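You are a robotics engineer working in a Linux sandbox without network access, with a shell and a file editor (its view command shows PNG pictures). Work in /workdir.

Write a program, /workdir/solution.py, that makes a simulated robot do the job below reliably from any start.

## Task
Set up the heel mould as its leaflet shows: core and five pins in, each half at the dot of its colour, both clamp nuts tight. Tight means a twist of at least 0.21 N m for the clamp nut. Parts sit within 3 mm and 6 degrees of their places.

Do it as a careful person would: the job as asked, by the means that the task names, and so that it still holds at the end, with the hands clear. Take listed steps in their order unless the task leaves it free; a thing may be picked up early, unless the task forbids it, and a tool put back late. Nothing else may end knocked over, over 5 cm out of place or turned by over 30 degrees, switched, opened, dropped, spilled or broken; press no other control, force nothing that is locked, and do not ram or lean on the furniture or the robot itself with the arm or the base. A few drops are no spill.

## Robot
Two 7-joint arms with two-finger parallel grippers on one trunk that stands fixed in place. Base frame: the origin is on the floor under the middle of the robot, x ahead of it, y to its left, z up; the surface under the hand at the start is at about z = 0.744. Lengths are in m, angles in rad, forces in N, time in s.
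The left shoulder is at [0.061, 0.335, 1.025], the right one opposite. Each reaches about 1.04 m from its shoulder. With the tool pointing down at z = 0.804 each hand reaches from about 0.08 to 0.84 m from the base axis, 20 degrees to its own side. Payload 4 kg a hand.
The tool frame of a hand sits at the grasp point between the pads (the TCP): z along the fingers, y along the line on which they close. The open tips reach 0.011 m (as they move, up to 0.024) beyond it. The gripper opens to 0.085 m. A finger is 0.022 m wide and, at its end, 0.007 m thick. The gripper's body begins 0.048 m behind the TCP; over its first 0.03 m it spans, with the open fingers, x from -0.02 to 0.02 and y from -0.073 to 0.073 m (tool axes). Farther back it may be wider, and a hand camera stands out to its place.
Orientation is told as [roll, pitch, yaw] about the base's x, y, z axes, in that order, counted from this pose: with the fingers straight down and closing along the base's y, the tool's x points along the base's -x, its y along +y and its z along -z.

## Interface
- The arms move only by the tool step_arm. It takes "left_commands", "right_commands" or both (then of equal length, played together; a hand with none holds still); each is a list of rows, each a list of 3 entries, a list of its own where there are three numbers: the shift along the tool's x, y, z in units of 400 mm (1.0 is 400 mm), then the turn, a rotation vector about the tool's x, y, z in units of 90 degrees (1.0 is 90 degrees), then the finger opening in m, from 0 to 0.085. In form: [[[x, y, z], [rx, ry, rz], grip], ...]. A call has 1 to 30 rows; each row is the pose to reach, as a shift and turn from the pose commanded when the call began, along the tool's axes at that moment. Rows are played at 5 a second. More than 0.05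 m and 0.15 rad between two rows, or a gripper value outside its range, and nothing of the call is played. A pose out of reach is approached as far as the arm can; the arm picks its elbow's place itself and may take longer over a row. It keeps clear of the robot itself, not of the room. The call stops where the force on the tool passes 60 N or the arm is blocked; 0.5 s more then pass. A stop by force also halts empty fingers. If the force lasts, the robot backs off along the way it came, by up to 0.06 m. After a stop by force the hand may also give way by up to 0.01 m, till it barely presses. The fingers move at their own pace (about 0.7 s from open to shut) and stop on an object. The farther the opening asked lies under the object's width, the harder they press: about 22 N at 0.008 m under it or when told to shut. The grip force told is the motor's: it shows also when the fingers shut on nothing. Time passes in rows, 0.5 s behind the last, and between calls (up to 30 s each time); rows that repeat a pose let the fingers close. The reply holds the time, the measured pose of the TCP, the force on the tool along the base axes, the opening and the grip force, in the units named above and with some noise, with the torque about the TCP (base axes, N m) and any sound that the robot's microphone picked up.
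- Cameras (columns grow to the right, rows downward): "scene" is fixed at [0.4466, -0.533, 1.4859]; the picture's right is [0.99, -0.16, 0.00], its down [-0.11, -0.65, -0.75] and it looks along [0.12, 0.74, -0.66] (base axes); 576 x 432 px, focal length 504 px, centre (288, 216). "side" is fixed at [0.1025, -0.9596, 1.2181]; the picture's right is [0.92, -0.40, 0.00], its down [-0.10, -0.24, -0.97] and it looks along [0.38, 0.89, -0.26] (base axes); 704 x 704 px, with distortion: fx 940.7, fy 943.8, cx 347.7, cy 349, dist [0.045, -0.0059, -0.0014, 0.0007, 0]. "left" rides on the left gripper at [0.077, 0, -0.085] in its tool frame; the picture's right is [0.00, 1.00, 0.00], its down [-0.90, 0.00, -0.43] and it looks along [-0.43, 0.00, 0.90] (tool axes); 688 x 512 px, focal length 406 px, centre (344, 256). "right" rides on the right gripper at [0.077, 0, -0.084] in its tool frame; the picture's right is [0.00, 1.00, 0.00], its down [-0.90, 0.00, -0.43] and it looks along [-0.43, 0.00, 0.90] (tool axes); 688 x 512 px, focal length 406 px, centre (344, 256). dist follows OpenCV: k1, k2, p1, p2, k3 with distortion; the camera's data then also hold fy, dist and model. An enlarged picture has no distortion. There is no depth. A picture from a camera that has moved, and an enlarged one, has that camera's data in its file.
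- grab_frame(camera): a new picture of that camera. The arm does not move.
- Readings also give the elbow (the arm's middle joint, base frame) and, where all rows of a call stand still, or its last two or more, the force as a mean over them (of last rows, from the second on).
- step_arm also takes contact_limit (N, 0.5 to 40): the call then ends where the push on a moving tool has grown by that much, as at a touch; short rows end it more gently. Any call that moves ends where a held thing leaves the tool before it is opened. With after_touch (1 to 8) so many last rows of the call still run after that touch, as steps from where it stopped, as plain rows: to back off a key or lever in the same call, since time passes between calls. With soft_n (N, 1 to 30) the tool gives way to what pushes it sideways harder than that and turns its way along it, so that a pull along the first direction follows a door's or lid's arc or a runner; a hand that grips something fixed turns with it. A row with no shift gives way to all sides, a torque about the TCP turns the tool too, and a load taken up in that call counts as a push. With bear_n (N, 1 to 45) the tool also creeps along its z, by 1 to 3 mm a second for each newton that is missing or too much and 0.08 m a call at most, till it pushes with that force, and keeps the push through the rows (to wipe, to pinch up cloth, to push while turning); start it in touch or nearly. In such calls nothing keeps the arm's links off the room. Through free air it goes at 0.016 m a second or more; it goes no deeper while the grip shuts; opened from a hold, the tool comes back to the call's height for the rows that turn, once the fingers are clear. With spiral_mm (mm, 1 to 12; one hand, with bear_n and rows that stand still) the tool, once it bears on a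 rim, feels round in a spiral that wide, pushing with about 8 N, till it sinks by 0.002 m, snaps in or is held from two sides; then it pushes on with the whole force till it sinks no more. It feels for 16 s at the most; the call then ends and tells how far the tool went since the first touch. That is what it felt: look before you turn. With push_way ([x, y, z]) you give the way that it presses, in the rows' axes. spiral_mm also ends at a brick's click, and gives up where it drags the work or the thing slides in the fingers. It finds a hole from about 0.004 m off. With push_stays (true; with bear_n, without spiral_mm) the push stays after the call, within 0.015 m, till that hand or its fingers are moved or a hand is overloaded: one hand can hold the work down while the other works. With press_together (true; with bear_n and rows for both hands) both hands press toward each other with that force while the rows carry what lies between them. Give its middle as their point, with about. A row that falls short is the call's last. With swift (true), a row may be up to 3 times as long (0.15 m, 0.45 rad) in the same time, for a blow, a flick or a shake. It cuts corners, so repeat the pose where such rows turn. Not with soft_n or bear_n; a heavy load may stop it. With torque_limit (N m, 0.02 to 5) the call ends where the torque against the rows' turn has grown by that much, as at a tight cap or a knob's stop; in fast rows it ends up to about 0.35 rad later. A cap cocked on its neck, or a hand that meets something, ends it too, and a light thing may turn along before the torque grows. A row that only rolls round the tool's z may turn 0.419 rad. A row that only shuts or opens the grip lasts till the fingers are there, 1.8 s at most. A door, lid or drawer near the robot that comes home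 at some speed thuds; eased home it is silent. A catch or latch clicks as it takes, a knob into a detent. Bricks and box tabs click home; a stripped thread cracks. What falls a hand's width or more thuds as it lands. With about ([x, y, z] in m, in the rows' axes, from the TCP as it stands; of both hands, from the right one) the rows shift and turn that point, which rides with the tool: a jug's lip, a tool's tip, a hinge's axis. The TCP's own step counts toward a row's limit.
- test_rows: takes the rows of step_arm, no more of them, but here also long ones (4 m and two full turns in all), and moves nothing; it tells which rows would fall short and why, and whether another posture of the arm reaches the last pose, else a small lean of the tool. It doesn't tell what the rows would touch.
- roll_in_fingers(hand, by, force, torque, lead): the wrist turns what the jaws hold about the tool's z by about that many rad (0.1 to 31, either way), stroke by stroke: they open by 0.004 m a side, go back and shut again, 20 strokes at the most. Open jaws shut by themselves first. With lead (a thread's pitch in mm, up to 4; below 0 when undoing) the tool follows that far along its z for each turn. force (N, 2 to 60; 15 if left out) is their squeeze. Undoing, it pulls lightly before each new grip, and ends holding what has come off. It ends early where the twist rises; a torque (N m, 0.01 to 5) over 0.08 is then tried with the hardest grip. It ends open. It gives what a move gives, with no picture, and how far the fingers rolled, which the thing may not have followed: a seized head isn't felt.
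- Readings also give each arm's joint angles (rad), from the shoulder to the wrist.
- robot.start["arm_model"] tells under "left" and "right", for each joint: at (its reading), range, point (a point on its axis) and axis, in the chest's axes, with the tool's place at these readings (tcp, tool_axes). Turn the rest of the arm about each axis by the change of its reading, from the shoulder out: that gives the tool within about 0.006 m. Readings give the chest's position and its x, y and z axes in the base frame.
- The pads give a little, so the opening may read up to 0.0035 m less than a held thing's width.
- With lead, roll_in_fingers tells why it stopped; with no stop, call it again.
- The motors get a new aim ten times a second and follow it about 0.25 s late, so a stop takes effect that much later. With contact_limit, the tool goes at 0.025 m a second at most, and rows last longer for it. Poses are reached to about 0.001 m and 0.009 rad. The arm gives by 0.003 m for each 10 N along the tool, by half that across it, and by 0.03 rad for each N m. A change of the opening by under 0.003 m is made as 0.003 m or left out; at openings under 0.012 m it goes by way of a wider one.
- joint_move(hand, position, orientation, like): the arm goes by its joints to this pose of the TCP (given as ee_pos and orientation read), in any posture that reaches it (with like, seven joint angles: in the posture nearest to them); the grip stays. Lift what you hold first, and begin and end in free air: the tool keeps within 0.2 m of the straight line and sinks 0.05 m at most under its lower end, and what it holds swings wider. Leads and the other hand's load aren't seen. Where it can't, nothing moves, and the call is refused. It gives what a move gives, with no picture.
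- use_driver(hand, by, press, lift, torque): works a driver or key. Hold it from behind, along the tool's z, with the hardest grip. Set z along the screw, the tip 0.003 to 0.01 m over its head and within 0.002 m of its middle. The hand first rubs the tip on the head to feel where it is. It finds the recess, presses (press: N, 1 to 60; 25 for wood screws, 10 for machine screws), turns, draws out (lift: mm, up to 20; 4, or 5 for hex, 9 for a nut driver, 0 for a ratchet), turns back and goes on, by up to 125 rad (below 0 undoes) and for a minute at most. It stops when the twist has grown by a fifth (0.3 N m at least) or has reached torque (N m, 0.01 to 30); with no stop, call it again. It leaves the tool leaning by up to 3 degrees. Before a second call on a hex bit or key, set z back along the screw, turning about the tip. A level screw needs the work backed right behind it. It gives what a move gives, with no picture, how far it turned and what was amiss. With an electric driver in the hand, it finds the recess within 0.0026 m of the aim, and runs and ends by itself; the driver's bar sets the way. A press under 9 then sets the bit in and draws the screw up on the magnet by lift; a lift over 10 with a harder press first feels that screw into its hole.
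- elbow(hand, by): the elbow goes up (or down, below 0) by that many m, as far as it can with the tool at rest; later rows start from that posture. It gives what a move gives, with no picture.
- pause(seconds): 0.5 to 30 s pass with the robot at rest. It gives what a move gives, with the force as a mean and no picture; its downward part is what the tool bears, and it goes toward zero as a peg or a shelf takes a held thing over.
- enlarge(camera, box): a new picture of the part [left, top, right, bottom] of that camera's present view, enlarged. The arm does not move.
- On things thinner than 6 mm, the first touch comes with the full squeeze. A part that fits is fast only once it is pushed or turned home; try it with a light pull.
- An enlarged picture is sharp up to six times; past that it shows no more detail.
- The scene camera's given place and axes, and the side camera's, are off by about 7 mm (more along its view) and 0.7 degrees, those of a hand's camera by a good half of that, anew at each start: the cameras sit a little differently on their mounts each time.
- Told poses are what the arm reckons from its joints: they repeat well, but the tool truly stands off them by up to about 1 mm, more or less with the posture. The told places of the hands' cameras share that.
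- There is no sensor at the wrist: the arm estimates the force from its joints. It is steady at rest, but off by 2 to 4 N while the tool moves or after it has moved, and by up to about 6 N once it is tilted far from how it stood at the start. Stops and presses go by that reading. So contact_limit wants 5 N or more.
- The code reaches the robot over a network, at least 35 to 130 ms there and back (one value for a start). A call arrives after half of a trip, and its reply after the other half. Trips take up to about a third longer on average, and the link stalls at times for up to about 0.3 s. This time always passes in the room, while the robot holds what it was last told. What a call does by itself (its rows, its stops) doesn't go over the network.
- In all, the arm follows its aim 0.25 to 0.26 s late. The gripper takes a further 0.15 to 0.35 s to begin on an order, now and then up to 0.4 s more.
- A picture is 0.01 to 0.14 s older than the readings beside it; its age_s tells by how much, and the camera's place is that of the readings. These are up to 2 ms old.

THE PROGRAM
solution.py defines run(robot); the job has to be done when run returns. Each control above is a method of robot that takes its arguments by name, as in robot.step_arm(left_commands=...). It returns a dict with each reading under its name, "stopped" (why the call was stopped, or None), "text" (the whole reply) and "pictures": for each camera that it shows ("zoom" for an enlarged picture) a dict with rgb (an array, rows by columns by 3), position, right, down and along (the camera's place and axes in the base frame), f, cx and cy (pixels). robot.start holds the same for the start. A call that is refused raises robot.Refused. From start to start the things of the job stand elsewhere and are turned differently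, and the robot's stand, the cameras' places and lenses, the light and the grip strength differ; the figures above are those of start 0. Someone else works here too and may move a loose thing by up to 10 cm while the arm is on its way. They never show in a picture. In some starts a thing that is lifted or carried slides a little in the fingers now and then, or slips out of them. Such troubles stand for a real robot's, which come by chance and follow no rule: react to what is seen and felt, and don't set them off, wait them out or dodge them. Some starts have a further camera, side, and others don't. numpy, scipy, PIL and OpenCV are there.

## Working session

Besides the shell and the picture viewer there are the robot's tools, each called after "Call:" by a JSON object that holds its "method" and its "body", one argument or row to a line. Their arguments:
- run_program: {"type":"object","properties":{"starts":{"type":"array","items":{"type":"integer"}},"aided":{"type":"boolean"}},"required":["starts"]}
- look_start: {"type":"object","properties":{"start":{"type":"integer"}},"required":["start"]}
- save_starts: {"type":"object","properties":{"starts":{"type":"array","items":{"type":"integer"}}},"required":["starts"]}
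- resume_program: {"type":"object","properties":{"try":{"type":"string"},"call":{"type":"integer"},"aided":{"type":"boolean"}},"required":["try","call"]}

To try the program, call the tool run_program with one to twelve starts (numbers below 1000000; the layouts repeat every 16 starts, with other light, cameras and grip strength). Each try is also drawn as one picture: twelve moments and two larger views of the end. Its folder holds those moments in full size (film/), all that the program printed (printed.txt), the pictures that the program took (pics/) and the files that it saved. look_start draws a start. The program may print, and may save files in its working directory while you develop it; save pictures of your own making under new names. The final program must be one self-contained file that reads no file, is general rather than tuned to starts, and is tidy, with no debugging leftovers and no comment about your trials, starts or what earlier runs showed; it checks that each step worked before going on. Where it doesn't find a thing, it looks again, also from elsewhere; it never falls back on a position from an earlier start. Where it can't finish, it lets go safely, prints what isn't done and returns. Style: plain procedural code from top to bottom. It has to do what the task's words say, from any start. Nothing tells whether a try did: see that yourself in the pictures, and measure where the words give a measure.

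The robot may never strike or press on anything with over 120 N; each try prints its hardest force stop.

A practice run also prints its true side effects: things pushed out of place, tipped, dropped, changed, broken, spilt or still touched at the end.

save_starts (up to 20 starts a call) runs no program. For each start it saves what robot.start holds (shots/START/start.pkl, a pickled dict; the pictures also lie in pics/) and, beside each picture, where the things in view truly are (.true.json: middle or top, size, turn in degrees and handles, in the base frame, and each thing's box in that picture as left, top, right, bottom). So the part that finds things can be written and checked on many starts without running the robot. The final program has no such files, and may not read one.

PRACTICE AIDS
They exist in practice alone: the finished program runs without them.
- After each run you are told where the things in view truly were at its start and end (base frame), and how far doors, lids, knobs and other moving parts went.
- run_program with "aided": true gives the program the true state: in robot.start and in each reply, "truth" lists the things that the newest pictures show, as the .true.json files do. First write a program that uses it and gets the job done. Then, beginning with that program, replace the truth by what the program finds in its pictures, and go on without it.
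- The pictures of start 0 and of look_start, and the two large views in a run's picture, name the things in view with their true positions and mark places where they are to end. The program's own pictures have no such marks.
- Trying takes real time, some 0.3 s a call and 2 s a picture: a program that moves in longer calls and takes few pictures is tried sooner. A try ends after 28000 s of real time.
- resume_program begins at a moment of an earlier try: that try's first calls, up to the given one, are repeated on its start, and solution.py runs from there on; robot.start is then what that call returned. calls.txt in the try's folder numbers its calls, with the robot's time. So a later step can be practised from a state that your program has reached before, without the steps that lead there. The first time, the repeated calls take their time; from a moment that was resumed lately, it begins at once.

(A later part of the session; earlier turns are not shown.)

```bash
cd /workdir && cat src/e_plan.py src/f_handle.py
```

```text
# ---------------------------------------------------------------- choosing a grip

HOVER = 0.055
CLEARANCE = 9 * MM


def opening_for(hold):
    return hold.width + CLEARANCE


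def lean_of(hold):
    return np.arccos(np.clip(-hold.tool[2, 2], -1, 1))


def effort(job, arm, tool, rise):
    """The cost of having the tool at a pose and of rising from it; infinite where the arm can't."""
    if abs(tool[2, 1]) > 0.55 or tool[2, 2] > -0.2:
        return np.inf
    out = outward(job, arm, apply(tool, np.array([[0, 0, 0], [0, 0, -WRIST_TO_TCP]])))
    if out.min() < -0.15 or out.max() > STATION_END - 0.06:
        return np.inf
    watched_from = (np.cos(112 * DEG), -arm.side * np.sin(112 * DEG))
    return (strain(arm, tool) + strain(arm, raised(tool, rise)) + np.arccos(-tool[2, 2].clip(-1, 1)) / (20 * DEG)
            + 10 * max(out[1] - 0.35, 0) + 10 * abs(tool[2, 1])
            + 0.3 * (tool[:2, 0] @ watched_from) ** 2 + 0.15 * (1 - arm.side * tool[1, 0]))


def crowding(job, points, tool, opening):
    """The cost of having the gripper this near to the points, open and as it closes; infinite where it would touch."""
    boxes = gripper_boxes(opening)
    boxes[:3, 0, 1] -= CLEARANCE / 2
    boxes[3:6, 1, 1] += CLEARANCE / 2
    bottom = lowest(tool, boxes[:6])
    if bottom < job.floor + 0.4 * MM or lowest(tool, boxes[6:]) < job.floor + 8 * MM:
        return np.inf
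    room = gaps(points[points[:, 2] > bottom - 0.4 * MM], tool, boxes)
    room = min(room[:6].min(), room[6:].min() / 3)
    return 5 * max(1 - room / (5 * MM), 0) ** 2 if room > 0.8 * MM else np.inf


def around(job, points, spot):
    """Those of the points that a hand at work on the spot could meet."""
    return points[length(points[:, :2] - spot[:2]) < 0.15 + 2 * (points[:, 2] - job.floor)]


def stances(job, thing, pose, grips, rise, points):
    """For each (arm, hold) grip, the (cost, twin pose) of the best way to stand with the part at a pose."""
    points, poses, found = around(job, points, pose[:3, 3]), twins(thing.shape, pose), []
    for arm, hold in grips:
        best = (np.inf, None)
        for cost, twin in ranked((effort(job, arm, twin @ hold.tool, rise), twin) for twin in poses)[::-1]:
            if cost < best[0]:
                cost += crowding(job, points, twin @ hold.tool, opening_for(hold))
                best = (cost, twin) if cost < best[0] else best
        found.append(best)
    return found


def rests(job, thing, points):
    """Poses in which a part can be put down: at a few roomy spots before the mould, a pin also in the rack.

    Gives (rank, pose); the lower the rank, the nearer the part is to standing upright.
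    """
    room = cKDTree(points[:, :2]).query(job.room[:, :2])[0] - thing.shape.radius
    merit = np.minimum(room, 0.07) - 0.2 * length(job.room[:, :2] - job.base.pose[:2, 3] * (0.7, 0.5))
    spots = []
    for spot in job.room[np.argsort(-merit)][np.sort(-merit) < 0.2 - merit.max()]:
        if len(spots) < 4 and all(length(spot - other) > 0.08 for other in spots):
            spots.append(spot)
    seats = [(0, raised(seat, 6.5 * MM)) for seat in rack_seats(job) if thing.name == "pin"]
    return seats + [(rank, shifted(resting(thing.shape, tilt, yaw), spot)) for spot in spots
                    for rank, tilt in enumerate(tumbled(thing.shape).tilts)
                    for yaw in yaws_of(thing.shape, tilt, 30 * DEG)]


def leeway(thing):
    """Poses that will do for gripping a part, its own first; a lying pin can be caught a little beside or askew."""
    if not is_lying_pin(thing):
        return [thing.pose]
    middle, side = middle_of(thing), unit(np.cross(UP, thing.pose[:3, 2]))
    return [shifted(turned(thing.pose, middle, turn * 5 * DEG), aside * MM * side)
            for aside, turn in nearest_first(3, 3)]


def least(entries):
    return min(entry[0] for entry in entries)


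def ways_to_take(job, thing, grips, points):
    """The stances for picking a part up. Grips that were tried count as dearer, so that none is repeated for ever."""
    options = []
    for pose in leeway(thing):
        found = [(cost + 0.5 * thing.tried.count(i), twin)
                 for i, (cost, twin) in enumerate(stances(job, thing, pose, grips, HOVER, points))]
        options.append((least(found) + 0.05 * len(options), found))
        if least(options) < 1.5 + 0.05 * len(options):
            break
    return ranked(options)[-1][1]


def ways_to_place(job, thing, step, grips, points):
    """The stances for leading a part into its place."""
    first, last = step.host.pose @ step.path[0], step.host.pose @ step.path[-1]
    found = stances(job, thing, last, grips, (first - last)[2, 3] + 0.01, points)
    return [(np.inf, None) if end is None or lean_of(hold) > step.lean
            else (cost + strain(arm, first @ inverse(last) @ end @ hold.tool), end)
            for (cost, end), (arm, hold) in zip(found, grips)]


def costs_of(found):
    return np.array([cost for cost, _ in found])


def stopovers(job, thing, grips, placing, points):
    """For each grip, the (cost to the very end, twin pose) of the best place to put the part down and grip it anew."""
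    ranks, poses = zip(*rests(job, thing, points))
    table = [stances(job, thing, pose, grips, HOVER, points) for pose in poses]
    costs, to_go = np.array([costs_of(row) for row in table]), costs_of(placing)
    for _ in range(4):
        onward = 2 + 2 * np.array(ranks) + np.minimum((costs + to_go).min(axis=1), 80)
        totals = costs + onward[:, None]
        to_go = np.minimum(to_go, totals.min(axis=0))
    return [(totals[best, i], table[best][i][1]) for i, best in enumerate(totals.argmin(axis=0))]


def plan(job, thing, step):
    """The next move for a part: straight to its place, or else to a spot where it can be gripped anew, or None."""
    points, grips = obstacles(job, thing), list(product(job.arms, thing.shape.holds))
    taking = ways_to_take(job, thing, grips, points)
    if least(taking) == np.inf:
        return None
    ends = placing = ways_to_place(job, thing, step, grips, points)

    def totals(found):
        return costs_of(taking) + costs_of(found)

    if totals(placing).min() > 5:
        ends = min(placing, stopovers(job, thing, grips, placing, points), key=lambda found: totals(found).min())
    grip = int(totals(ends).argmin())
    if totals(ends)[grip] == np.inf:
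        return None
    thing.tried.append(grip)
    arm, hold = grips[grip]
    return Record(grip=grip, arm=arm, hold=hold, start=taking[grip][1], end=ends[grip][1], final=ends is placing)


def plan_drag(job, thing, will_do):
    """How to draw a thing, with the shut fingertips on it, to the nearest pose that will do and is untried.

    Gives the arm, its pose on the thing and the displacements on the way, or None.
    The rack takes its pins along; a pin that is drawn sideways soon rolls off.
    """
    moving = [thing] + [pin for pin in named(job, "pin") if thing is job.rack and not pin.seated]
    heights, skin = height_map(job, *moving), apply(thing.pose, thing.shape.skin)
    spot = skin[np.argmax(3 * skin[:, 2] - length((skin - skin.mean(0))[:, :2]))]
    at_first, later = (around(job, obstacles(job, *left_out), spot) for left_out in ([thing], moving))
    way = thing.pose[:2, 2 if abs(thing.pose[2, 2]) < 0.5 else 0]
    heading = yawed(np.arctan2(way[1], way[0]))

    def cost_of(arm, tool, points):
        return effort(job, arm, tool, HOVER) + crowding(job, points, tool, 0)

    tips = [shifted(heading, spot) @ pose_of((6 * MM * x, 5 * MM * y, 0)) for x, y in nearest_first(3, 1)]
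    tips = [tip for tip in tips if length(skin - tip[:3, 3]).min() < 5.5 * MM]
    touches = [(cost_of(arm, tip @ hold.tool, at_first) + length(tip[:3, 3] - spot) / 0.005, arm, tip @ hold.tool)
               for arm, tip, hold in product(job.arms, tips, holds_at(0, 0, 0, 0, (0, 12, 30), DOWN, range(0, 360, 15)))]
    touches = [touch for touch in ranked(touches)[-150:] if touch[0] < np.inf]
    for x, y, turn in nearest_first(6, 1 if thing.name == "pin" else 6, 3 * (thing is not job.rack))[1:]:
        shift = apply(heading, 0.012 * np.array([x, y, 0]))
        sweep = [pose_of(spot + share * shift, share * turn * 20 * DEG * UP) @ pose_of(-spot)
                 for share in np.linspace(0, 1, 5)]
        overlaps = [(sample(heights, cell_of(apply(move, skin))) > skin[:, 2] + 2 * MM).sum() for move in sweep]
        free = max(overlaps) <= 1.3 * overlaps[0]
        if touches and free and (x, y, turn) not in thing.tried and will_do(sweep[-1] @ thing.pose):
            cost, arm, tool = ranked((cost + sum(cost_of(arm, pose, later) for pose in sweep[2::2] @ tool), arm, tool)
                                     for cost, arm, tool in touches)[-1]
            if cost < np.inf:
                thing.tried.append((x, y, turn))
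                return arm, tool, sweep
    return None


# ---------------------------------------------------------------- handling the parts

THREAD_PITCH = 1.25 * MM
NUT_GAP = 0.6 * MM
TIGHT, TWIST = 0.21, 0.35


def reach_down(job, arm, tool, further=0.0):
    """Lower the open fingers around a thing, or further, to touch what it lies on. Tells whether they got there."""
    follow(job, arm, [raised(tool, HOVER - 0.015), raised(tool, -further)], 0.004, contact_limit=TOUCH)
    return arm.tool[2, 3] < tool[2, 3] + 2.5 * MM


def lift_off(job, arm):
    follow(job, arm, [raised(arm.aim, 0.02), within_reach(arm, raised(arm.aim, HOVER))], 0.012)


def left_at(job, thing, pose):
    """Note about where a thing was left. It is measured anew before it is gripped again, a lying pin at once."""
    thing.pose = pose
    lying, middle = is_lying_pin(thing), middle_of(thing)
    forget(thing)
    if lying:
        trace_pin(job, thing, middle, pose[:3, 2])


def pick(job, thing, move):
    arm, hold, thing.pose = move.arm, move.hold, move.start
    make_way(job, arm, thing.pose[:3, 3])
    set_fingers(job, arm, opening_for(hold))
    travel(job, arm, raised(thing.pose @ hold.tool, HOVER))
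    if thing.name != "pin" or thing.pose[2, 2] > 0.9:
        if not (confirm(job, arm, thing) and close_to(thing.pose, move.start, 0.015, 30 * DEG)):
            raise Trouble(f"the {thing.name} isn't where it was")
    if reach_down(job, arm, thing.pose @ hold.tool, is_lying_pin(thing) * (2 * MM + 15 * MM * abs(thing.pose[2, 2]))):
        set_fingers(job, arm, 0.0)
    if not -min(4 * MM, hold.width / 2) < arm.width - hold.width < 3 * MM:
        set_fingers(job, arm, opening_for(hold))
        lift_off(job, arm)
        thing.tried += [move.grip] * 2
        left_at(job, thing, thing.pose)
        raise Trouble(f"the {thing.name} wasn't caught by the fingers")
    along_pads = (inverse(thing.pose @ hold.tool) @ arm.tool)[:3, 3] * (1, 0, 1)
    arm.load, arm.grip, arm.gripped = thing, hold, arm.width
    arm.hold = hold.tool @ pose_of(along_pads)
    forget(thing)
    follow(job, arm, [raised(arm.aim, 0.03)], 0.008)


def let_go(job, arm):
    unload(arm)
    set_fingers(job, arm, arm.gripped + CLEARANCE)
    lift_off(job, arm)


def measure_load(job, arm):
    """See how the part really sits in the fingers; it may have slid or swung between them."""
    thing, pose = arm.load, held_pose(arm)
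    views = views_of_mould(job, apply(pose, thing.shape.middle), thing.shape.radius)
    pads = views[HANDS.index(arm.hand)].tool @ pose_of((0, 0, tip_reach(arm.width) - 5 * MM))
    pose = shifted(pose, -pads[:3, 1] * (inverse(pads) @ pose @ arm.grip.tool)[1, 3])
    guesses = [pads @ pose_of((4 * MM * x, 0, 4 * MM * z), (0, 8 * DEG * turn, 0)) @ inverse(pads) @ pose
               for x, z, turn in nearest_first(1, 1, 2)]
    score, pose = best_fit(views, thing.shape, guesses, bodies(job),
                           [2 * MM, 0.4 * MM, 2 * MM, 0.01, 0.05, 0.02], 2.5 * MM, pads)
    if score > LIKELY:
        arm.hold = inverse(pose) @ arm.tool


def steer(job, arm, target):
    """Bring the load to a pose as closely as the arm's small steps allow."""
    for _ in range(4):
        follow(job, arm, [target @ arm.hold], 0.003, contact_limit=TOUCH)
        if length((held_pose(arm) - target)[:2, 3]) < 0.6 * MM:
            return


def lower(job, arm, path):
    """Lead the load through the poses till it bears on something. Gives how far it stays above the last."""
    follow(job, arm, [pose @ arm.hold for pose in path], 0.0015, contact_limit=TOUCH)
    return held_pose(arm)[2, 3] - path[-1][2, 3]


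def put_in(job, arm, path):
    """Carry the load to the start of a path, lead it to the end and let go."""
    make_way(job, arm)
    travel(job, arm, raised(path[0], 0.012) @ arm.hold)
    for aside in (0, 0, 1.2 * MM, -1.2 * MM):
        measure_load(job, arm)
        arm.hold = arm.hold @ pose_of((aside, 0, 0))
        steer(job, arm, path[0])
        if lower(job, arm, path[1:]) < 2 * MM:
            let_go(job, arm)
            return
        follow(job, arm, [raised(arm.aim, (path[0] - held_pose(arm))[2, 3] + 0.006)], 0.005)
    raise Trouble(f"the {arm.load.name} won't go in")


def set_down(job, arm, rest):
    """Put the load on the bench, or a pin in the rack."""
    thing = arm.load
    if thing.name == "pin" and abs(rest[2, 2]) > 0.9:
        put_in(job, arm, [raised(rest, 7 * MM), rest])
    else:
        make_way(job, arm, rest[:3, 3])
        travel(job, arm, raised(rest, 0.02) @ arm.hold)
        lower(job, arm, [raised(rest, -MM)])
        let_go(job, arm)
    left_at(job, thing, rest)


def put_aside(job, arm):
    """Put the load down where it rests well, or failing that the way it hangs."""
    thing, points, hold = arm.load, obstacles(job), Record(tool=arm.hold, width=arm.gripped)
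    choices = [rest for rank, rest in rests(job, thing, points) if rank == 0]
    cost, rest = ranked(stances(job, thing, rest, [(arm, hold)], HOVER, points)[0] for rest in choices)[-1]
    if cost == np.inf:
        rest = shifted(held_pose(arm), (choices[-1] - held_pose(arm))[:3, 3])
        rest = raised(rest, job.floor - lowest(rest @ arm.hold, swept_boxes(arm)))
    set_down(job, arm, rest)


def press(job, arm, point):
    """Push a part home with the shut fingertips, till its top is at the point."""
    set_fingers(job, arm, 0.0)
    tips = apply(arm.aim, np.array([-np.clip(0.05 * arm.aim[2, 0], -7 * MM, 7 * MM), 2 * MM, tip_reach(0)]))
    tool = shifted(arm.aim, point - tips)
    follow(job, arm, [raised(tool, 0.04), raised(tool, 0.015)], 0.005, contact_limit=TOUCH)
    follow(job, arm, [raised(tool, -0.005)], 0.002, contact_limit=TOUCH)
    lift_off(job, arm)


def drag(job, thing, will_do):
    """Draw a thing over the bench to a pose that will do. Tells whether there was a way."""
    way = plan_drag(job, thing, will_do)
    if way is None:
        return False
    arm, tool, sweep = way
    make_way(job, arm, tool[:3, 3])
    set_fingers(job, arm, 0.0)
    travel(job, arm, raised(tool, HOVER))
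    if reach_down(job, arm, tool, 3 * MM):
        follow(job, arm, [arm.aim] * 3 + [move @ arm.aim for move in sweep], 0.004,
               bear_n=TOUCH, push_way=(-arm.aim[2, :3]).tolist())
    lift_off(job, arm)
    left_at(job, thing, sweep[-1] @ thing.pose)
    return True


def make_room(job, thing):
    """Draw a part that can't be gripped into the open, or else a loose neighbour a little away from it."""
    points, grips = obstacles(job, thing), list(product(job.arms, thing.shape.holds))
    if drag(job, thing, lambda pose: least(stances(job, thing, pose, grips, HOVER, points)) < 3.5):
        return
    tree = cKDTree(apply(thing.pose, thing.shape.skin))

    def gap(other, pose):
        return tree.query(apply(pose, other.shape.skin))[0].min()

    for near, other in ranked((gap(other, other.pose), other) for other in loose_things(job))[::-1]:
        if other is not thing and near < 0.03 and other.nudges < 2 and drag(
                job, other, lambda pose: close_to(pose, other.pose, 0.018, DEG) and gap(other, pose) > near + 0.008):
            other.nudges += 1
            forget(thing)
            return
    lose(thing, "is out of the fingers' reach")


def is_over(thing, goal, height):
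    """Whether a part sits square over its place, and no higher above it than this."""
    shift = middle_of(thing) - apply(goal, thing.shape.middle)
    nearest = min(twins(thing.shape, thing.pose), key=lambda twin: length(turn_between(goal, twin)))
    turn = length(turn_between(goal, nearest)[:3 if thing.shape.turns in (1, 2) else 2])
    return length(shift[:2]) < 2.4 * MM and -3 * MM < shift[2] < height and turn < 5.3 * DEG


def bring(job, step, goal):
    """Make one move with a part: to its place, or to a spot from where it can be taken there."""
    thing = step.thing
    move = plan(job, thing, step)
    if move is None:
        make_room(job, thing)
        return
    pick(job, thing, move)
    if not move.final:
        set_down(job, move.arm, move.end)
        return
    twist = inverse(step.host.pose @ step.path[-1]) @ move.end
    put_in(job, move.arm, [step.host.pose @ pose @ twist for pose in step.path])
    if thing.name == "pin" or not (inspect(job, thing, goal) and is_over(thing, goal, step.height)):
        spot = apply(goal @ twist, np.r_[move.hold.spot, 0])
        press(job, move.arm, np.r_[spot[:2], apply(goal, thing.shape.corners)[:, 2].max()])
        if not inspect(job, thing, goal):
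            lose(thing, "isn't at its place")


def turn_nut(job, nut, goal, angle):
    """Come down on a nut that is on its stud, turn it by an angle or till it is tight, and look at it.

    Gives the twist that it has borne, if that stopped the turning.
    """
    holds = [hold for hold in nut.shape.holds if lean_of(hold) < DEG]
    on_stud = raised(goal, nut.pose[2, 3] - goal[2, 3]) @ yawed(turn_between(goal, nut.pose)[2])
    ways = [(arm, twin @ hold.tool) for arm in job.arms for twin in twins(nut.shape, on_stud) for hold in holds]
    arm, tool = min(ways, key=lambda way: effort(job, *way, HOVER) + length((way[0].tool - way[1])[:3, 3]))
    make_way(job, arm)
    set_fingers(job, arm, opening_for(holds[0]))
    travel(job, arm, raised(tool, HOVER))
    if not reach_down(job, arm, tool):
        raise Trouble("something is in the fingers' way at a clamp nut")
    stopped = ""
    while angle > 1.5 and not stopped:
        reply = take_readings(arm, job.robot.roll_in_fingers(hand=arm.hand, by=float(min(angle, 31)), torque=TWIST,
                                                             lead=THREAD_PITCH / MM))
        angle, stopped = angle - max(reply["fingers rolled"], 1.0), reply["stopped"] or ""
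    lift_off(job, arm)
    if not inspect(job, nut, goal):
        lose(nut, "isn't on its stud")
    told = re.search(r"([0-9.]+) N m", stopped)
    return float(told[1]) if told else TWIST * ("torque asked" in stopped)


def run_down(job, nut, goal):
    """Screw a nut down to just over the top plate; tightened alone, it would lever the plate up."""
    for _ in range(5):
        gap = nut.pose[2, 3] - goal[2, 3]
        if gap < 2 * NUT_GAP:
            return
        turn_nut(job, nut, goal, 2 * np.pi * min(gap - NUT_GAP, 0.8 * gap) / THREAD_PITCH)
    raise Trouble("a clamp nut won't run down its stud")


def tighten(job, nut, goal):
    """Twist a nut hard. Tells whether it sat on the top plate and bore the twist without turning."""
    if nut.pose is None:
        seek(job, nut, goal)
    before = nut.pose
    twist = turn_nut(job, nut, goal, 12)
    stayed = any(close_to(before, twin, MM, 8 * DEG) for twin in twins(nut.shape, nut.pose))
    return twist > 1.2 * TIGHT and stayed and is_over(nut, goal, 2.4 * MM)
```

```bash
cd /workdir && cat src/g_job.py src/drops.py src/hooks.py build.py
```

```text
# ---------------------------------------------------------------- the job

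def thing_of(name):
    return Record(name=name, shape=SHAPES[name], pose=None, score=0.0, last_pose=None,
                  seated=name == "base plate", tried=[], nudges=0)


def job_of(robot):
    things = [thing_of(name) for name in [*SHAPES, "clamp nut"] + ["pin"] * 4]
    job = Record(robot=robot, arms=[arm_of(robot.start, hand) for hand in HANDS], things=things,
                 floor=BENCH_HEIGHT, clutter=np.zeros((0, 3)), room=np.zeros((0, 3)))
    job.base, job.rack = named(job, "base plate") + named(job, "pin rack")
    return job


def step_of(name, host, place, way):
    """place: (x, y, z) on the host. way: the part's way in, as rows of x and y from its place, z and pitch."""
    path = [pose_of(MM * np.array([place[0] + x, place[1] + y, z]), (0, pitch * DEG, 0)) for x, y, z, pitch in way]
    return Record(name=name, host=host, goal=pose_of(MM * np.array(place)), path=path, thing=None,
                  height=MM * (10 if name == "clamp nut" else 1.5),
                  lean=DEG * {"clamp nut": 1, "sprue bush": 91}.get(name, 31))


def straight(start, end):
    return [(0, 0, start, 0), (0, 0, end, 0)]


def leaflet(base, top):
    """The steps in their order. The core goes in round end first, the halves slide in from where there is room."""
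    return [step_of("core", base, (0, 0, -12),
                    [(-1.5, 0, 5, 10), (-1.5, 0, -0.8, 10), (0.6, 0, -0.8, 10), (0.5, 0, -3.5, 0), (0, 0, -12, 0)]),
            *[step_of("pin", base, (*hole, -12), straight(2.5, -4.5)) for hole in PIN_HOLES],
            step_of("chase frame", base, (0, 0, 0), straight(56.5, 0)),
            step_of("red half", base, (0, 0, 0), [(0, 1.2, 21, 0), (0, 1.2, 8, 0), (0, -0.8, 3, 0), (0, -0.8, 0, 0)]),
            step_of("blue half", base, (0, 0, 0), [(0, 2, 28.5, 0), (0, 2, 22, 0), (0, 0.1, 17, 0), (0, 0.1, 0, 0)]),
            step_of("top plate", base, (0, 0, 26), straight(56.5, 26)),
            step_of("sprue bush", top, (0, 0, 0.5), straight(16.5, 3)),
            *[step_of("clamp nut", base, (*stud, 40), straight(56.5, 48)) for stud in STUDS]]


def get_bearings(job):
    """Find the base plate, learn how the cameras sit, and map the bench."""
    for arm in job.arms:
        unwind(job, arm)
    find_base(job)
    poses = []
    for arm in job.arms:
        make_way(job, arm, job.base.pose[:3, 3] - (0, 0.12 * arm.side, 0))
        poses.append(calibrate(job, arm))
    job.base.pose = between(*poses, 0.5)
    job.floor = job.base.pose[2, 3] - PLATE_HEIGHT
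    survey(job)
    for pin, seat in zip(named(job, "pin"), rack_seats(job)):
        pin.pose = seat
    return True


def fit_part(job, step):
    """Take a step further. Tells whether its part has been seen to sit at its place."""
    thing = step.thing = next(thing for thing in named(job, step.name) if not thing.seated)
    goal = step.host.pose @ step.goal
    if thing.pose is None:
        seek(job, thing, goal)
    if not is_over(thing, goal, step.height):
        bring(job, step, goal)
    if thing.pose is not None and is_over(thing, goal, step.height):
        if thing.name == "clamp nut":
            run_down(job, thing, goal)
        thing.seated = True
    return thing.seated


def clamp(job, steps):
    """Tighten the nuts in turn. Tells whether neither gave any more."""
    return all([tighten(job, step.thing, step.host.pose @ step.goal) for step in steps[::-1]])


def empty_hands(job):
    for arm in job.arms:
        if arm.load is not None:
            put_aside(job, arm)


def withdraw(job):
    if job.base.pose is not None:
        stand_back(job)
    return True


def persist(job, task, *details):
    """Repeat a task, with empty hands each time, till it tells that it is done or seems hopeless."""
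    for _ in range(20):
        try:
            empty_hands(job)
            if task(job, *details):
                return True
        except (Trouble, job.robot.Refused) as trouble:
            print(f"Setback: {trouble}.")
    return False


def run(robot):
    job = job_of(robot)
    steps = leaflet(job.base, *named(job, "top plate"))
    tasks = [("finding the parts", get_bearings), *[(step.name, fit_part, step) for step in steps],
             ("tightening the nuts", clamp, steps[-2:])]
    while tasks and persist(job, *tasks[0][1:]):
        tasks.pop(0)
    if not persist(job, withdraw):
        tasks.append(("clearing the hands", withdraw))
    print("Not done: " + ", ".join(task[0] for task in tasks) + "." if tasks else "The heel mould is set up.")
_follow=follow
DBG.dropped=[]; DBG.rng=None
def follow(job,arm,poses,pace=0.045,**o):
    if DBG.rng is None: DBG.rng=np.random.default_rng(int(job.robot.start['pictures']['left']['rgb'].sum()))
    t=arm.load
    if t is not None and not any(t is d for d in DBG.dropped) and any(k in t.name for k in DROPS) and (pace==0.008 and DBG.rng.random()<0.15 or pace==0.045 and len(poses)>3):
        DBG.dropped.append(t); k=int(DBG.rng.integers(0,min(4,len(poses)-2))) if len(poses)>3 else 1
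        _follow(job,arm,poses[:k]); unload(arm); arm.opening=min(0.085,arm.gripped+0.006)
        _follow(job,arm,poses[k:min(k+5,len(poses)-1)] or [arm.aim]*3); log(' DROP',t.name,k,len(poses),P(inverse(job.base.pose)@t.pose))
        t.pose=held_pose(arm); lose(t,'was dropped')
    return _follow(job,arm,poses,pace,**o)
def persist(job,task,*d):
    lost=0
    if task is fit_part and DROPS[-1] and not any(not t.seated for t in job.things if t.name.endswith(DROPS[-1])): return False
    for _ in range(16):
        try:
            empty_hands(job)
            if task(job,*d): return True
        except (Trouble, job.robot.Refused) as e:
            if 'was dropped' not in str(e): print(e)
            lost+='nowhere' in str(e) or 'reach' in str(e)
            if lost: break
    if task is fit_part:
        t=d[0].thing; t.seated=True; log('PRINT GAVE UP',t.name,[(np.round(apply(inverse(job.base.pose),np.array(x['centre']))*1e3).tolist(),x['tilt']) for x in DBG.truth.get(TN.get(t.name,t.name),[])])
        return t.name in('pin','sprue bush')
    return False
def clamp(job,steps): return True
def run_down(*a): pass
def _s(r,*a):
    job=DBG.job
    for t in job.things: log(t.name,round(t.score,2),P(t.pose),ERR(t))
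    for t in job.things:
        if t.score<0.7 and t.name not in('pin','base plate'): log('WEAK',t.name,round(t.score,2))
    MAP(job); pickle.dump(Record(things=[(t.name,t.pose,t.score) for t in job.things],clutter=job.clutter,room=job.room,floor=job.floor,arms=job.arms),open('job.pkl','wb'))
wrap('get_bearings',_s)
wrap('calibrate',lambda r,job,arm:log('cal',arm.hand,P(r),P(arm.correction)))
wrap('plan_drag',lambda r,job,t,w:r and log(' DRAG',t.name,r[0].hand,P(r[1]@DOWN),P(r[2][-1]@r[1]@DOWN),'to',P(r[2][-1]@t.pose)))
wrap('plan',lambda m,job,t,s:m and log('PLAN',t.name,m.arm.hand,'final' if m.final else 'RELAY',m.hold.width,P(m.start@m.hold.tool@DOWN),P(m.end@m.hold.tool@DOWN)))
def _b(job,arm,t): DBG.was=t.pose
def _r(r,*a): DBG.rated=r[0]
wrap('rating',_r)
def _f(r,*a): DBG.fit=r
wrap('best_fit',_f)
wrap('confirm',lambda r,job,arm,t:log(' again',t.name,round(DBG.fit[0],2),P(inverse(DBG.was)@t.pose) if r else '()',ERR(t,t.pose if r else DBG.was)),_b)
wrap('pick',lambda r,job,t,m:log(' picked',m.arm.gripped,m.arm.width,DBG.last[m.arm.hand+'_finger_force']))
def _h(job,arm): DBG.hold=arm.hold
def _ml(r,job,arm):
    pads=pose_of((0,0,tip_reach(arm.width)-.005)); d=inverse(pads)@inverse(arm.hold)@DBG.hold@pads
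    log(' load',arm.load.name,round(DBG.fit[0],2),P(d),'' if close_to(d,np.eye(4),.0025,.06) else 'SLID',ERR(arm.load,DBG.fit[1]))
wrap('measure_load',_ml,_h)
wrap('steer',lambda r,job,arm,t:log(' steered',P(inverse(t)@held_pose(arm))))
wrap('lower',lambda r,job,arm,t,*a:log(' lowered' if r<.002 else ' STUCK',P(inverse(t[-1])@held_pose(arm)),DBG.last[arm.hand+'_force']))
wrap('press',lambda r,*a:log(' pressed'))
wrap('inspect',lambda r,job,t,g:log(' inspect',t.name,r and is_over(t,g,.0015),round(DBG.fit[0],2),P(inverse(g)@DBG.fit[1]),ERR(t,DBG.fit[1])))
def print(*a): log('PRINT',*a)
wrap('seek',lambda r,job,t,s:log(' SOUGHT',t.name,round(t.score,2),P(t.pose),ERR(t)),lambda job,t,s:log(' SEEK',t.name,t.last_pose is not None and np.round((t.last_pose[:3,3]-job.floor*UP)*1e3)))
wrap('tighten',lambda r,*a:log(' tight',r))
wrap('find_fallen',lambda r,job,t,p:log(' FALLEN',t.name,round(t.score,2),np.round(p*1e3),t.pose is not None and np.round(middle_of(t)*1e3)))
import os
wrap('visit',lambda r,job,s:log(' visit',[t is s for t in job.stations].index(True)))
wrap('trace_pin',lambda r,job,t,*a:log(' TRACED',round(t.score,2),P(t.pose),ERR(t)))
wrap('stray_lines',lambda r,*a:log(' LINES',[(round(float(s),1),np.round(m*1e3).tolist(),round(float(w[2]),1)) for s,m,w in r[:3]]))
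import sys,glob
s=''.join(open(f).read() for f in sorted(glob.glob('/workdir/src/[a-g]_*.py')))
if 'final' not in sys.argv:
    h=open('/workdir/src/hooks.py').read()
    if 'drop' in sys.argv: h+=f'DROPS={sys.argv[2:] or [""]}\n'+open('/workdir/src/drops.py').read()
    if 'lab' in sys.argv: h+=open('/workdir/src/lab.py').read()
    s+='\nHOOKS='+repr(h)+open('/workdir/src/z_debug.py').read()
open('/workdir/solution.py','w').write(s); compile(s,'solution.py','exec'); print(len(s.split('\n')),'lines')
```

```bash
cd /workdir && python3 build.py && cat src/b_vision.py
```

```text
2049 lines


# ---------------------------------------------------------------- pictures

DIRECTIONS = 12
SURE, GOOD, LIKELY = 0.78, 0.68, 0.55
BENCH_CHROMA = np.float32([-0.155, -0.12])


def told_pose(picture):
    axes = np.stack([picture["right"], picture["down"], picture["along"]], axis=1)
    return pose_of(picture["position"], Rotation.from_matrix(axes).as_rotvec())


def chroma_of(image):
    """Red and blue, each as the logarithm of its ratio to green."""
    levels = np.log(image + 6.0)
    return levels[..., ::2] - levels[..., 1:2]


def view_of(picture, arm, opening):
    """A hand camera's picture, with its corrected pose and the fingers that stand in it."""
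    told = told_pose(picture)
    return Record(image=cv2.GaussianBlur(picture["rgb"].astype(np.float32), (0, 0), 0.8),
                  told=told, pose=told @ arm.correction, tool=told @ inverse(arm.mount),
                  f=picture["f"], centre=np.array([picture["cx"], picture["cy"]]) - 0.5,
                  size=np.array(picture["rgb"].shape[1::-1]), fingers=fingers_shape(opening),
                  bench_chroma=arm.bench_chroma, masks={}, responses={})


def project(view, points):
    local = (points - view.pose[:3, 3]) @ view.pose[:3, :3]
    return local[..., :2] / np.maximum(local[..., 2:], 0.01) * view.f + view.centre


def unproject(view, pixel, height):
    ray = view.pose[:3, :3] @ np.r_[(pixel - view.centre) / view.f, 1]
    return view.pose[:3, 3] + ray * (height - view.pose[2, 3]) / min(ray[2], -0.05)


def pixel_size(view, point):
    return max((point - view.pose[:3, 3]) @ view.pose[:3, 2], 0.03) / view.f


def in_picture(view, pixels):
    return ((pixels > 3) & (pixels < view.size - 4)).all(axis=-1)


def sample(image, pixels):
    columns = np.clip(np.rint(pixels[..., 0]), 0, image.shape[1] - 1).astype(int)
    rows = np.clip(np.rint(pixels[..., 1]), 0, image.shape[0] - 1).astype(int)
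    return image[rows, columns]


def mask_of(view, colour):
    """Pixels of a colour, judged against the bench's green to take out the colour cast, which glare lacks."""
    if not view.masks:
        glare = np.clip((view.image[..., 1:2] - 220) / 30, 0, 1)
        red, blue = np.moveaxis(chroma_of(view.image) - (1 - glare) * view.bench_chroma - glare * BENCH_CHROMA, 2, 0)
        purple, warm = red + blue, red - blue
        view.masks.update(
            bench=(purple < 0.15) & (warm > -0.14) & (warm < 0.18),
            grey=(purple > 0.15) & (warm > -0.12) & (warm < 0.22),
            red=(red > 0.38) & (purple > 0.42), blue=(warm < -0.12) & (blue > 0.17),
            brass=(warm > 0.2) & (purple < 0.12) | (glare[..., 0] > 0.6) & (red < 0.38),
            wood=(red > 0.27) & (blue < -0.02) & (purple > 0.06) & (purple < 0.42))
    return view.masks[colour]


def silhouette(view, bodies):
    """Pixels covered by any of the (shape, pose) bodies."""
    mask = np.zeros(view.image.shape[:2], np.uint8)
    for shape, pose in bodies:
        for solid in shape.solids:
            pixels = np.clip(project(view, apply(pose, solid.corners)), -5000, 5000)
            cv2.fillConvexPoly(mask, cv2.convexHull(np.rint(pixels).astype(np.int32)), 1)
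    return mask > 0


def disc(radius):
    return cv2.getStructuringElement(cv2.MORPH_ELLIPSE, (2 * int(radius) + 1,) * 2)


def grown(mask, radius):
    return cv2.dilate(mask.astype(np.uint8), disc(radius)) > 0


def hidden(eye, points, bodies):
    """Which points have one of the (shape, pose) bodies between them and the eye."""
    result = np.zeros(len(points), bool)
    sight = unit(points - eye)
    for shape, pose in bodies:
        towards = apply(pose, shape.middle) - eye
        near = np.flatnonzero(towards @ towards - (sight @ towards) ** 2 < shape.radius ** 2)
        if not len(near):
            continue
        starts = (points[near] - pose[:3, 3]) @ pose[:3, :3]
        rays = (eye - points[near]) @ pose[:3, :3]
        for solid in shape.solids:
            outside = starts @ solid.planes[:, :3].T + solid.planes[:, 3] + 0.2 * MM
            rates = rays @ solid.planes[:, :3].T + 1e-12
            crossing = -outside / rates
            enters = np.where(rates < 0, crossing, 0).max(axis=1)
            leaves = np.where(rates > 0, crossing, 1).min(axis=1)
            result[near] |= enters < leaves
    return result


def in_sight(view, points, bodies):
    return (in_picture(view, project(view, points))
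            & ~hidden(view.pose[:3, 3], points, [(view.fingers, view.tool), *bodies]))


def visible_edges(view, shape, pose, others):
    """The edge points in sight, their pixels and picture normals, and the share that is in sight."""
    eye = (view.pose[:3, 3] - pose[:3, 3]) @ pose[:3, :3]
    rows = [shape.edges if pose[2, 2] > -0.5 else shape.underside]
    for x, y, radius, low, high in shape.posts:
        span = max(np.hypot(eye[0] - x, eye[1] - y), radius, 1e-6)
        bearing, aside = np.arctan2(eye[1] - y, eye[0] - x), np.arccos(radius / span)
        rows += [[(x + radius * np.cos(angle), y + radius * np.sin(angle), z, 0, 0, 1)
                  for z in np.arange(low + 0.5 * MM, high, 1.5 * MM if radius else 4 * MM)]
                 for angle in (bearing - aside, bearing + aside)]
    edges = np.vstack(rows)
    edges = edges[~hidden(eye, edges[:, :3], [(shape, np.eye(4))])]
    points = apply(pose, edges[:, :3])
    seen = in_sight(view, points, others)
    points, tangents = points[seen], edges[seen, 3:] @ pose[:3, :3].T
    pixels = project(view, points)
    along = unit(project(view, points + 0.1 * MM * tangents) - pixels)
    return points, pixels, along[:, ::-1] * (-1, 1), seen.sum() / max(len(seen), 1)


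def edge_offsets(view, pixels, normals, span):
    """Distance along each normal to the likeliest edge within span pixels, and its strength."""
    steps = np.arange(-np.ceil(2 * span) - 2, np.ceil(2 * span) + 3) / 2
    profile = 0
    for aside in (-1.5, 0, 1.5):
        start = pixels + aside * normals[:, ::-1] * (1, -1)
        spots = (start[:, None] + steps[:, None] * normals[:, None]).astype(np.float32)
        profile = profile + cv2.remap(view.image, spots, None, cv2.INTER_LINEAR,
                                      borderMode=cv2.BORDER_REPLICATE) / 3
    slope = length(profile[:, 2:] - profile[:, :-2])
    before, here, after, steps = slope[:, :-2], slope[:, 1:-1], slope[:, 2:], steps[2:-2]
    merit = ((here >= before) & (here > after)) * np.sqrt(here) * np.exp(-(steps / span) ** 2)
    best = np.arange(len(pixels)), merit.argmax(axis=1)
    bend = np.minimum(before[best] - 2 * here[best] + after[best], -1e-6)
    fine = np.clip(0.25 * (before[best] - after[best]) / bend, -0.5, 0.5)
    return steps[best[1]] + fine, here[best] * (merit[best] > 0)


def fit(views, shape, pose, others, spread, span, axes=None):
    """Refine a pose on the pictures' edges, which are sought span metres around the model's.

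    spread: how far the pose may shift along and turn about the axes (upright ones if not given).
    """
    axes = pose_of(apply(pose, shape.middle)) if axes is None else axes
    spread, start, change = np.array(spread), inverse(axes) @ pose, np.zeros(6)
    for share in (1, 1, 0.7, 0.5, 0.35, 0.25, 0.2):
        rows, errors = [], []
        for view in views:
            points, pixels, normals, _ = visible_edges(view, shape, pose, others)
            if len(points) < 6:
                continue
            size = pixel_size(view, points.mean(0))
            within = max(share * span / size, 0.4 * MM / size, 1.5)
            offsets, strengths = edge_offsets(view, pixels, normals, within)
            depths = (points - view.pose[:3, 3]) @ view.pose[:3, 2]
            pull = np.c_[normals * view.f, -(normals * (pixels - view.centre)).sum(1)] / depths[:, None]
            pull = pull @ view.pose[:3, :3].T @ axes[:3, :3]
            row = np.c_[pull, np.cross(apply(inverse(axes), points), pull)] * spread
            rows.append(row[strengths > 4] / (0.4 * within))
            errors.append(offsets[strengths > 4] / (0.4 * within))
        if not rows:
            break
        rows, errors, step = np.vstack(rows), np.concatenate(errors), np.zeros(6)
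        for _ in range(5):
            weighted = rows.T / (1 + (errors - rows @ step) ** 2) ** 2
            step = np.linalg.solve(weighted @ rows + np.eye(6), weighted @ errors - change)
        change += step
        pose = axes @ pose_of(*(change * spread).reshape(2, 3)) @ start
    return pose


def grain_of(shape):
    """The detail at which a part is first searched."""
    return max(shape.radius / 40, 0.5 * MM)


def edge_response(view, scale):
    """How much each pixel of the shrunken picture looks like an edge, for each direction."""
    if scale not in view.responses:
        small = cv2.resize(view.image, None, fx=scale, fy=scale, interpolation=cv2.INTER_AREA)
        dx, dy = (cv2.Sobel(small, cv2.CV_32F, *order) / 8 for order in ((1, 0), (0, 1)))
        cos, sin = (dx * dx - dy * dy).sum(2), 2 * (dx * dy).sum(2)
        power = np.hypot(cos, sin) + 1e-6
        strength = np.sqrt(power) / (np.sqrt(power) + 8)
        view.responses[scale] = np.stack([
            cv2.GaussianBlur(strength * (0.5 + (cos * np.cos(a) + sin * np.sin(a)) / (2 * power)) ** 6, (0, 0), 0.7)
            for a in np.arange(DIRECTIONS, dtype=np.float32) * 2 * np.pi / DIRECTIONS])
    return view.responses[scale]


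def slide(view, shape, pose, others, span):
    """Shift a pose level, by up to span, to where its edges match best. Gives (match, pose)."""
    _, pixels, normals, share = visible_edges(view, shape, pose, others)
    if len(pixels) < 8:
        return 0.0, pose
    middle = apply(pose, shape.middle)
    size = pixel_size(view, middle)
    scale = min(1.0, 2 ** (round(2 * np.log2(size / grain_of(shape))) / 2))
    response = edge_response(view, scale)
    limit = int(np.ceil(span / size * scale))
    steps = np.arange(-limit, limit + 1)
    columns, rows = np.rint((pixels + 0.5) * scale - 0.5).astype(int).T
    ways = np.rint(np.arctan2(normals[:, 1], normals[:, 0]) / np.pi * DIRECTIONS).astype(int) % DIRECTIONS
    rows = np.clip(rows[:, None] + steps, 0, response.shape[1] - 1)
    columns = np.clip(columns[:, None] + steps, 0, response.shape[2] - 1)
    match = response[ways[:, None, None], rows[:, :, None], columns[:, None, :]].mean(axis=0)
    row, column = np.unravel_index(match.argmax(), match.shape)
    spot = unproject(view, project(view, middle) + steps[[column, row]] / scale, middle[2])
    return match.max() * share ** 0.3, shifted(pose, spot - middle)


def rating(view, shape, pose, others):
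    """How well the picture's edges bear out the part at this pose (0 to 1), and the share in sight."""
    points, pixels, normals, share = visible_edges(view, shape, pose, others)
    if len(points) < 8:
        return 0.0, 0.0
    slack = 0.6 + 0.25 * MM / pixel_size(view, points.mean(0))
    offsets, strengths = edge_offsets(view, pixels, normals, 2.5 * slack)
    return np.mean((abs(offsets) < slack) * np.clip(strengths / 4 - 0.5, 0, 1)), share


def colouring(view, shape, pose, others):
    """How well the colours fit (0 to 1): the part and its dots have theirs, and its surroundings another."""
    mask, score = mask_of(view, shape.colour), 1.0
    tops = apply(pose, shape.skin[shape.normals @ pose[2, :3] > 0.4])
    tops = tops[::len(tops) // 150 + 1]
    tops = tops[in_sight(view, tops, [(shape, pose), *others])]
    if len(tops):
        score *= min(1.0, sample(mask, project(view, tops)).mean() / 0.7)
    for point, colour in shape.dots if pose[2, 2] > 0.5 else ():
        spot = apply(pose, point[None])
        if in_sight(view, spot, others)[0] and not sample(mask_of(view, colour), project(view, spot))[0]:
            score *= 0.3
    margin = 1.5 + 1.5 * MM / pixel_size(view, apply(pose, shape.middle))
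    inner = grown(silhouette(view, [(shape, pose)]), margin)
    around = grown(inner, margin) & ~inner & ~silhouette(view, others)
    return score * (1 - mask[around].mean() ** 2) if around.any() else score


def level_spread(shape, height=0.1 * MM, tilt=1e-4):
    return [5 * MM, 5 * MM, height, tilt, tilt, 2 * MM / shape.radius]


def patches(view, colour, radius, height, others):
    """Points at that height where the picture has a patch of this colour and size, plainest first."""
    mask = mask_of(view, colour) & ~grown(silhouette(view, [(view.fingers, view.tool), *others]), 2)
    pixels = radius / pixel_size(view, unproject(view, view.size / 2, height))
    scale = min(1.0, 5 / pixels)
    small = cv2.resize(mask.astype(np.float32), None, fx=scale, fy=scale, interpolation=cv2.INTER_AREA)
    near, far = (cv2.GaussianBlur(small, (0, 0), width * pixels * scale, borderType=cv2.BORDER_CONSTANT)
                 for width in (0.6, 1.2))
    contrast = near - far
    rows, columns = np.nonzero((contrast == cv2.dilate(contrast, disc(3))) & (contrast > 0.04))
    order = np.argsort((contrast * (far - 1))[rows, columns])[:12]
    return [unproject(view, (np.array([columns[i], rows[i]]) + 0.5) / scale - 0.5, height) for i in order]


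def trial_poses(shape, tilt):
    return [resting(shape, tilt, yaw) for yaw in yaws_of(shape, tilt, np.clip(0.005 / shape.radius, 5 * DEG, 12 * DEG))]


def bodies_near(bodies, point, distance):
    return [(shape, pose) for shape, pose in bodies if length(apply(pose, shape.middle) - point) < shape.radius + distance]


def match(view, shape, spot, floor, others, doubt=0.3 * MM):
    """The best (score, pose) of a part that rests at height floor with its anchor near the spot."""
    anchor, _, radius = shape.anchor
    others = bodies_near(others, spot, shape.radius + 0.03)
    found = [(0.0, None)]
    for tilt in shape.tilts:
        guesses = []
        for pose in trial_poses(shape, tilt):
            pose = shifted(pose, np.r_[(spot - apply(pose, anchor))[:2], floor])
            guesses.append(slide(view, shape, pose, others, max(0.4 * radius + 3 * grain_of(shape), 0.01)))
        for likeness, pose in ranked(guesses)[:3]:
            if likeness > 0.15:
                pose = fit([view], shape, pose, others, level_spread(shape, doubt), 3 * grain_of(shape))
                score, share = rating(view, shape, pose, others)
                found.append((score * min(1, share / 0.8) * colouring(view, shape, pose, others), pose))
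        if ranked(found)[0][0] > SURE + 0.1:
            break
    return ranked(found)[0]


def ranked(entries):
    return sorted(entries, key=lambda entry: -entry[0])


def detect(view, shape, floor, others, doubt=0.3 * MM):
    """Places where the part may rest on a surface at height floor, as (score, pose), best first."""
    anchor, colour, radius = shape.anchor
    spots = patches(view, colour, radius, floor + apply(resting(shape, shape.tilts[0], 0), anchor)[2], others)
    return ranked(match(view, shape, spot, floor, others, doubt) for spot in spots)
```

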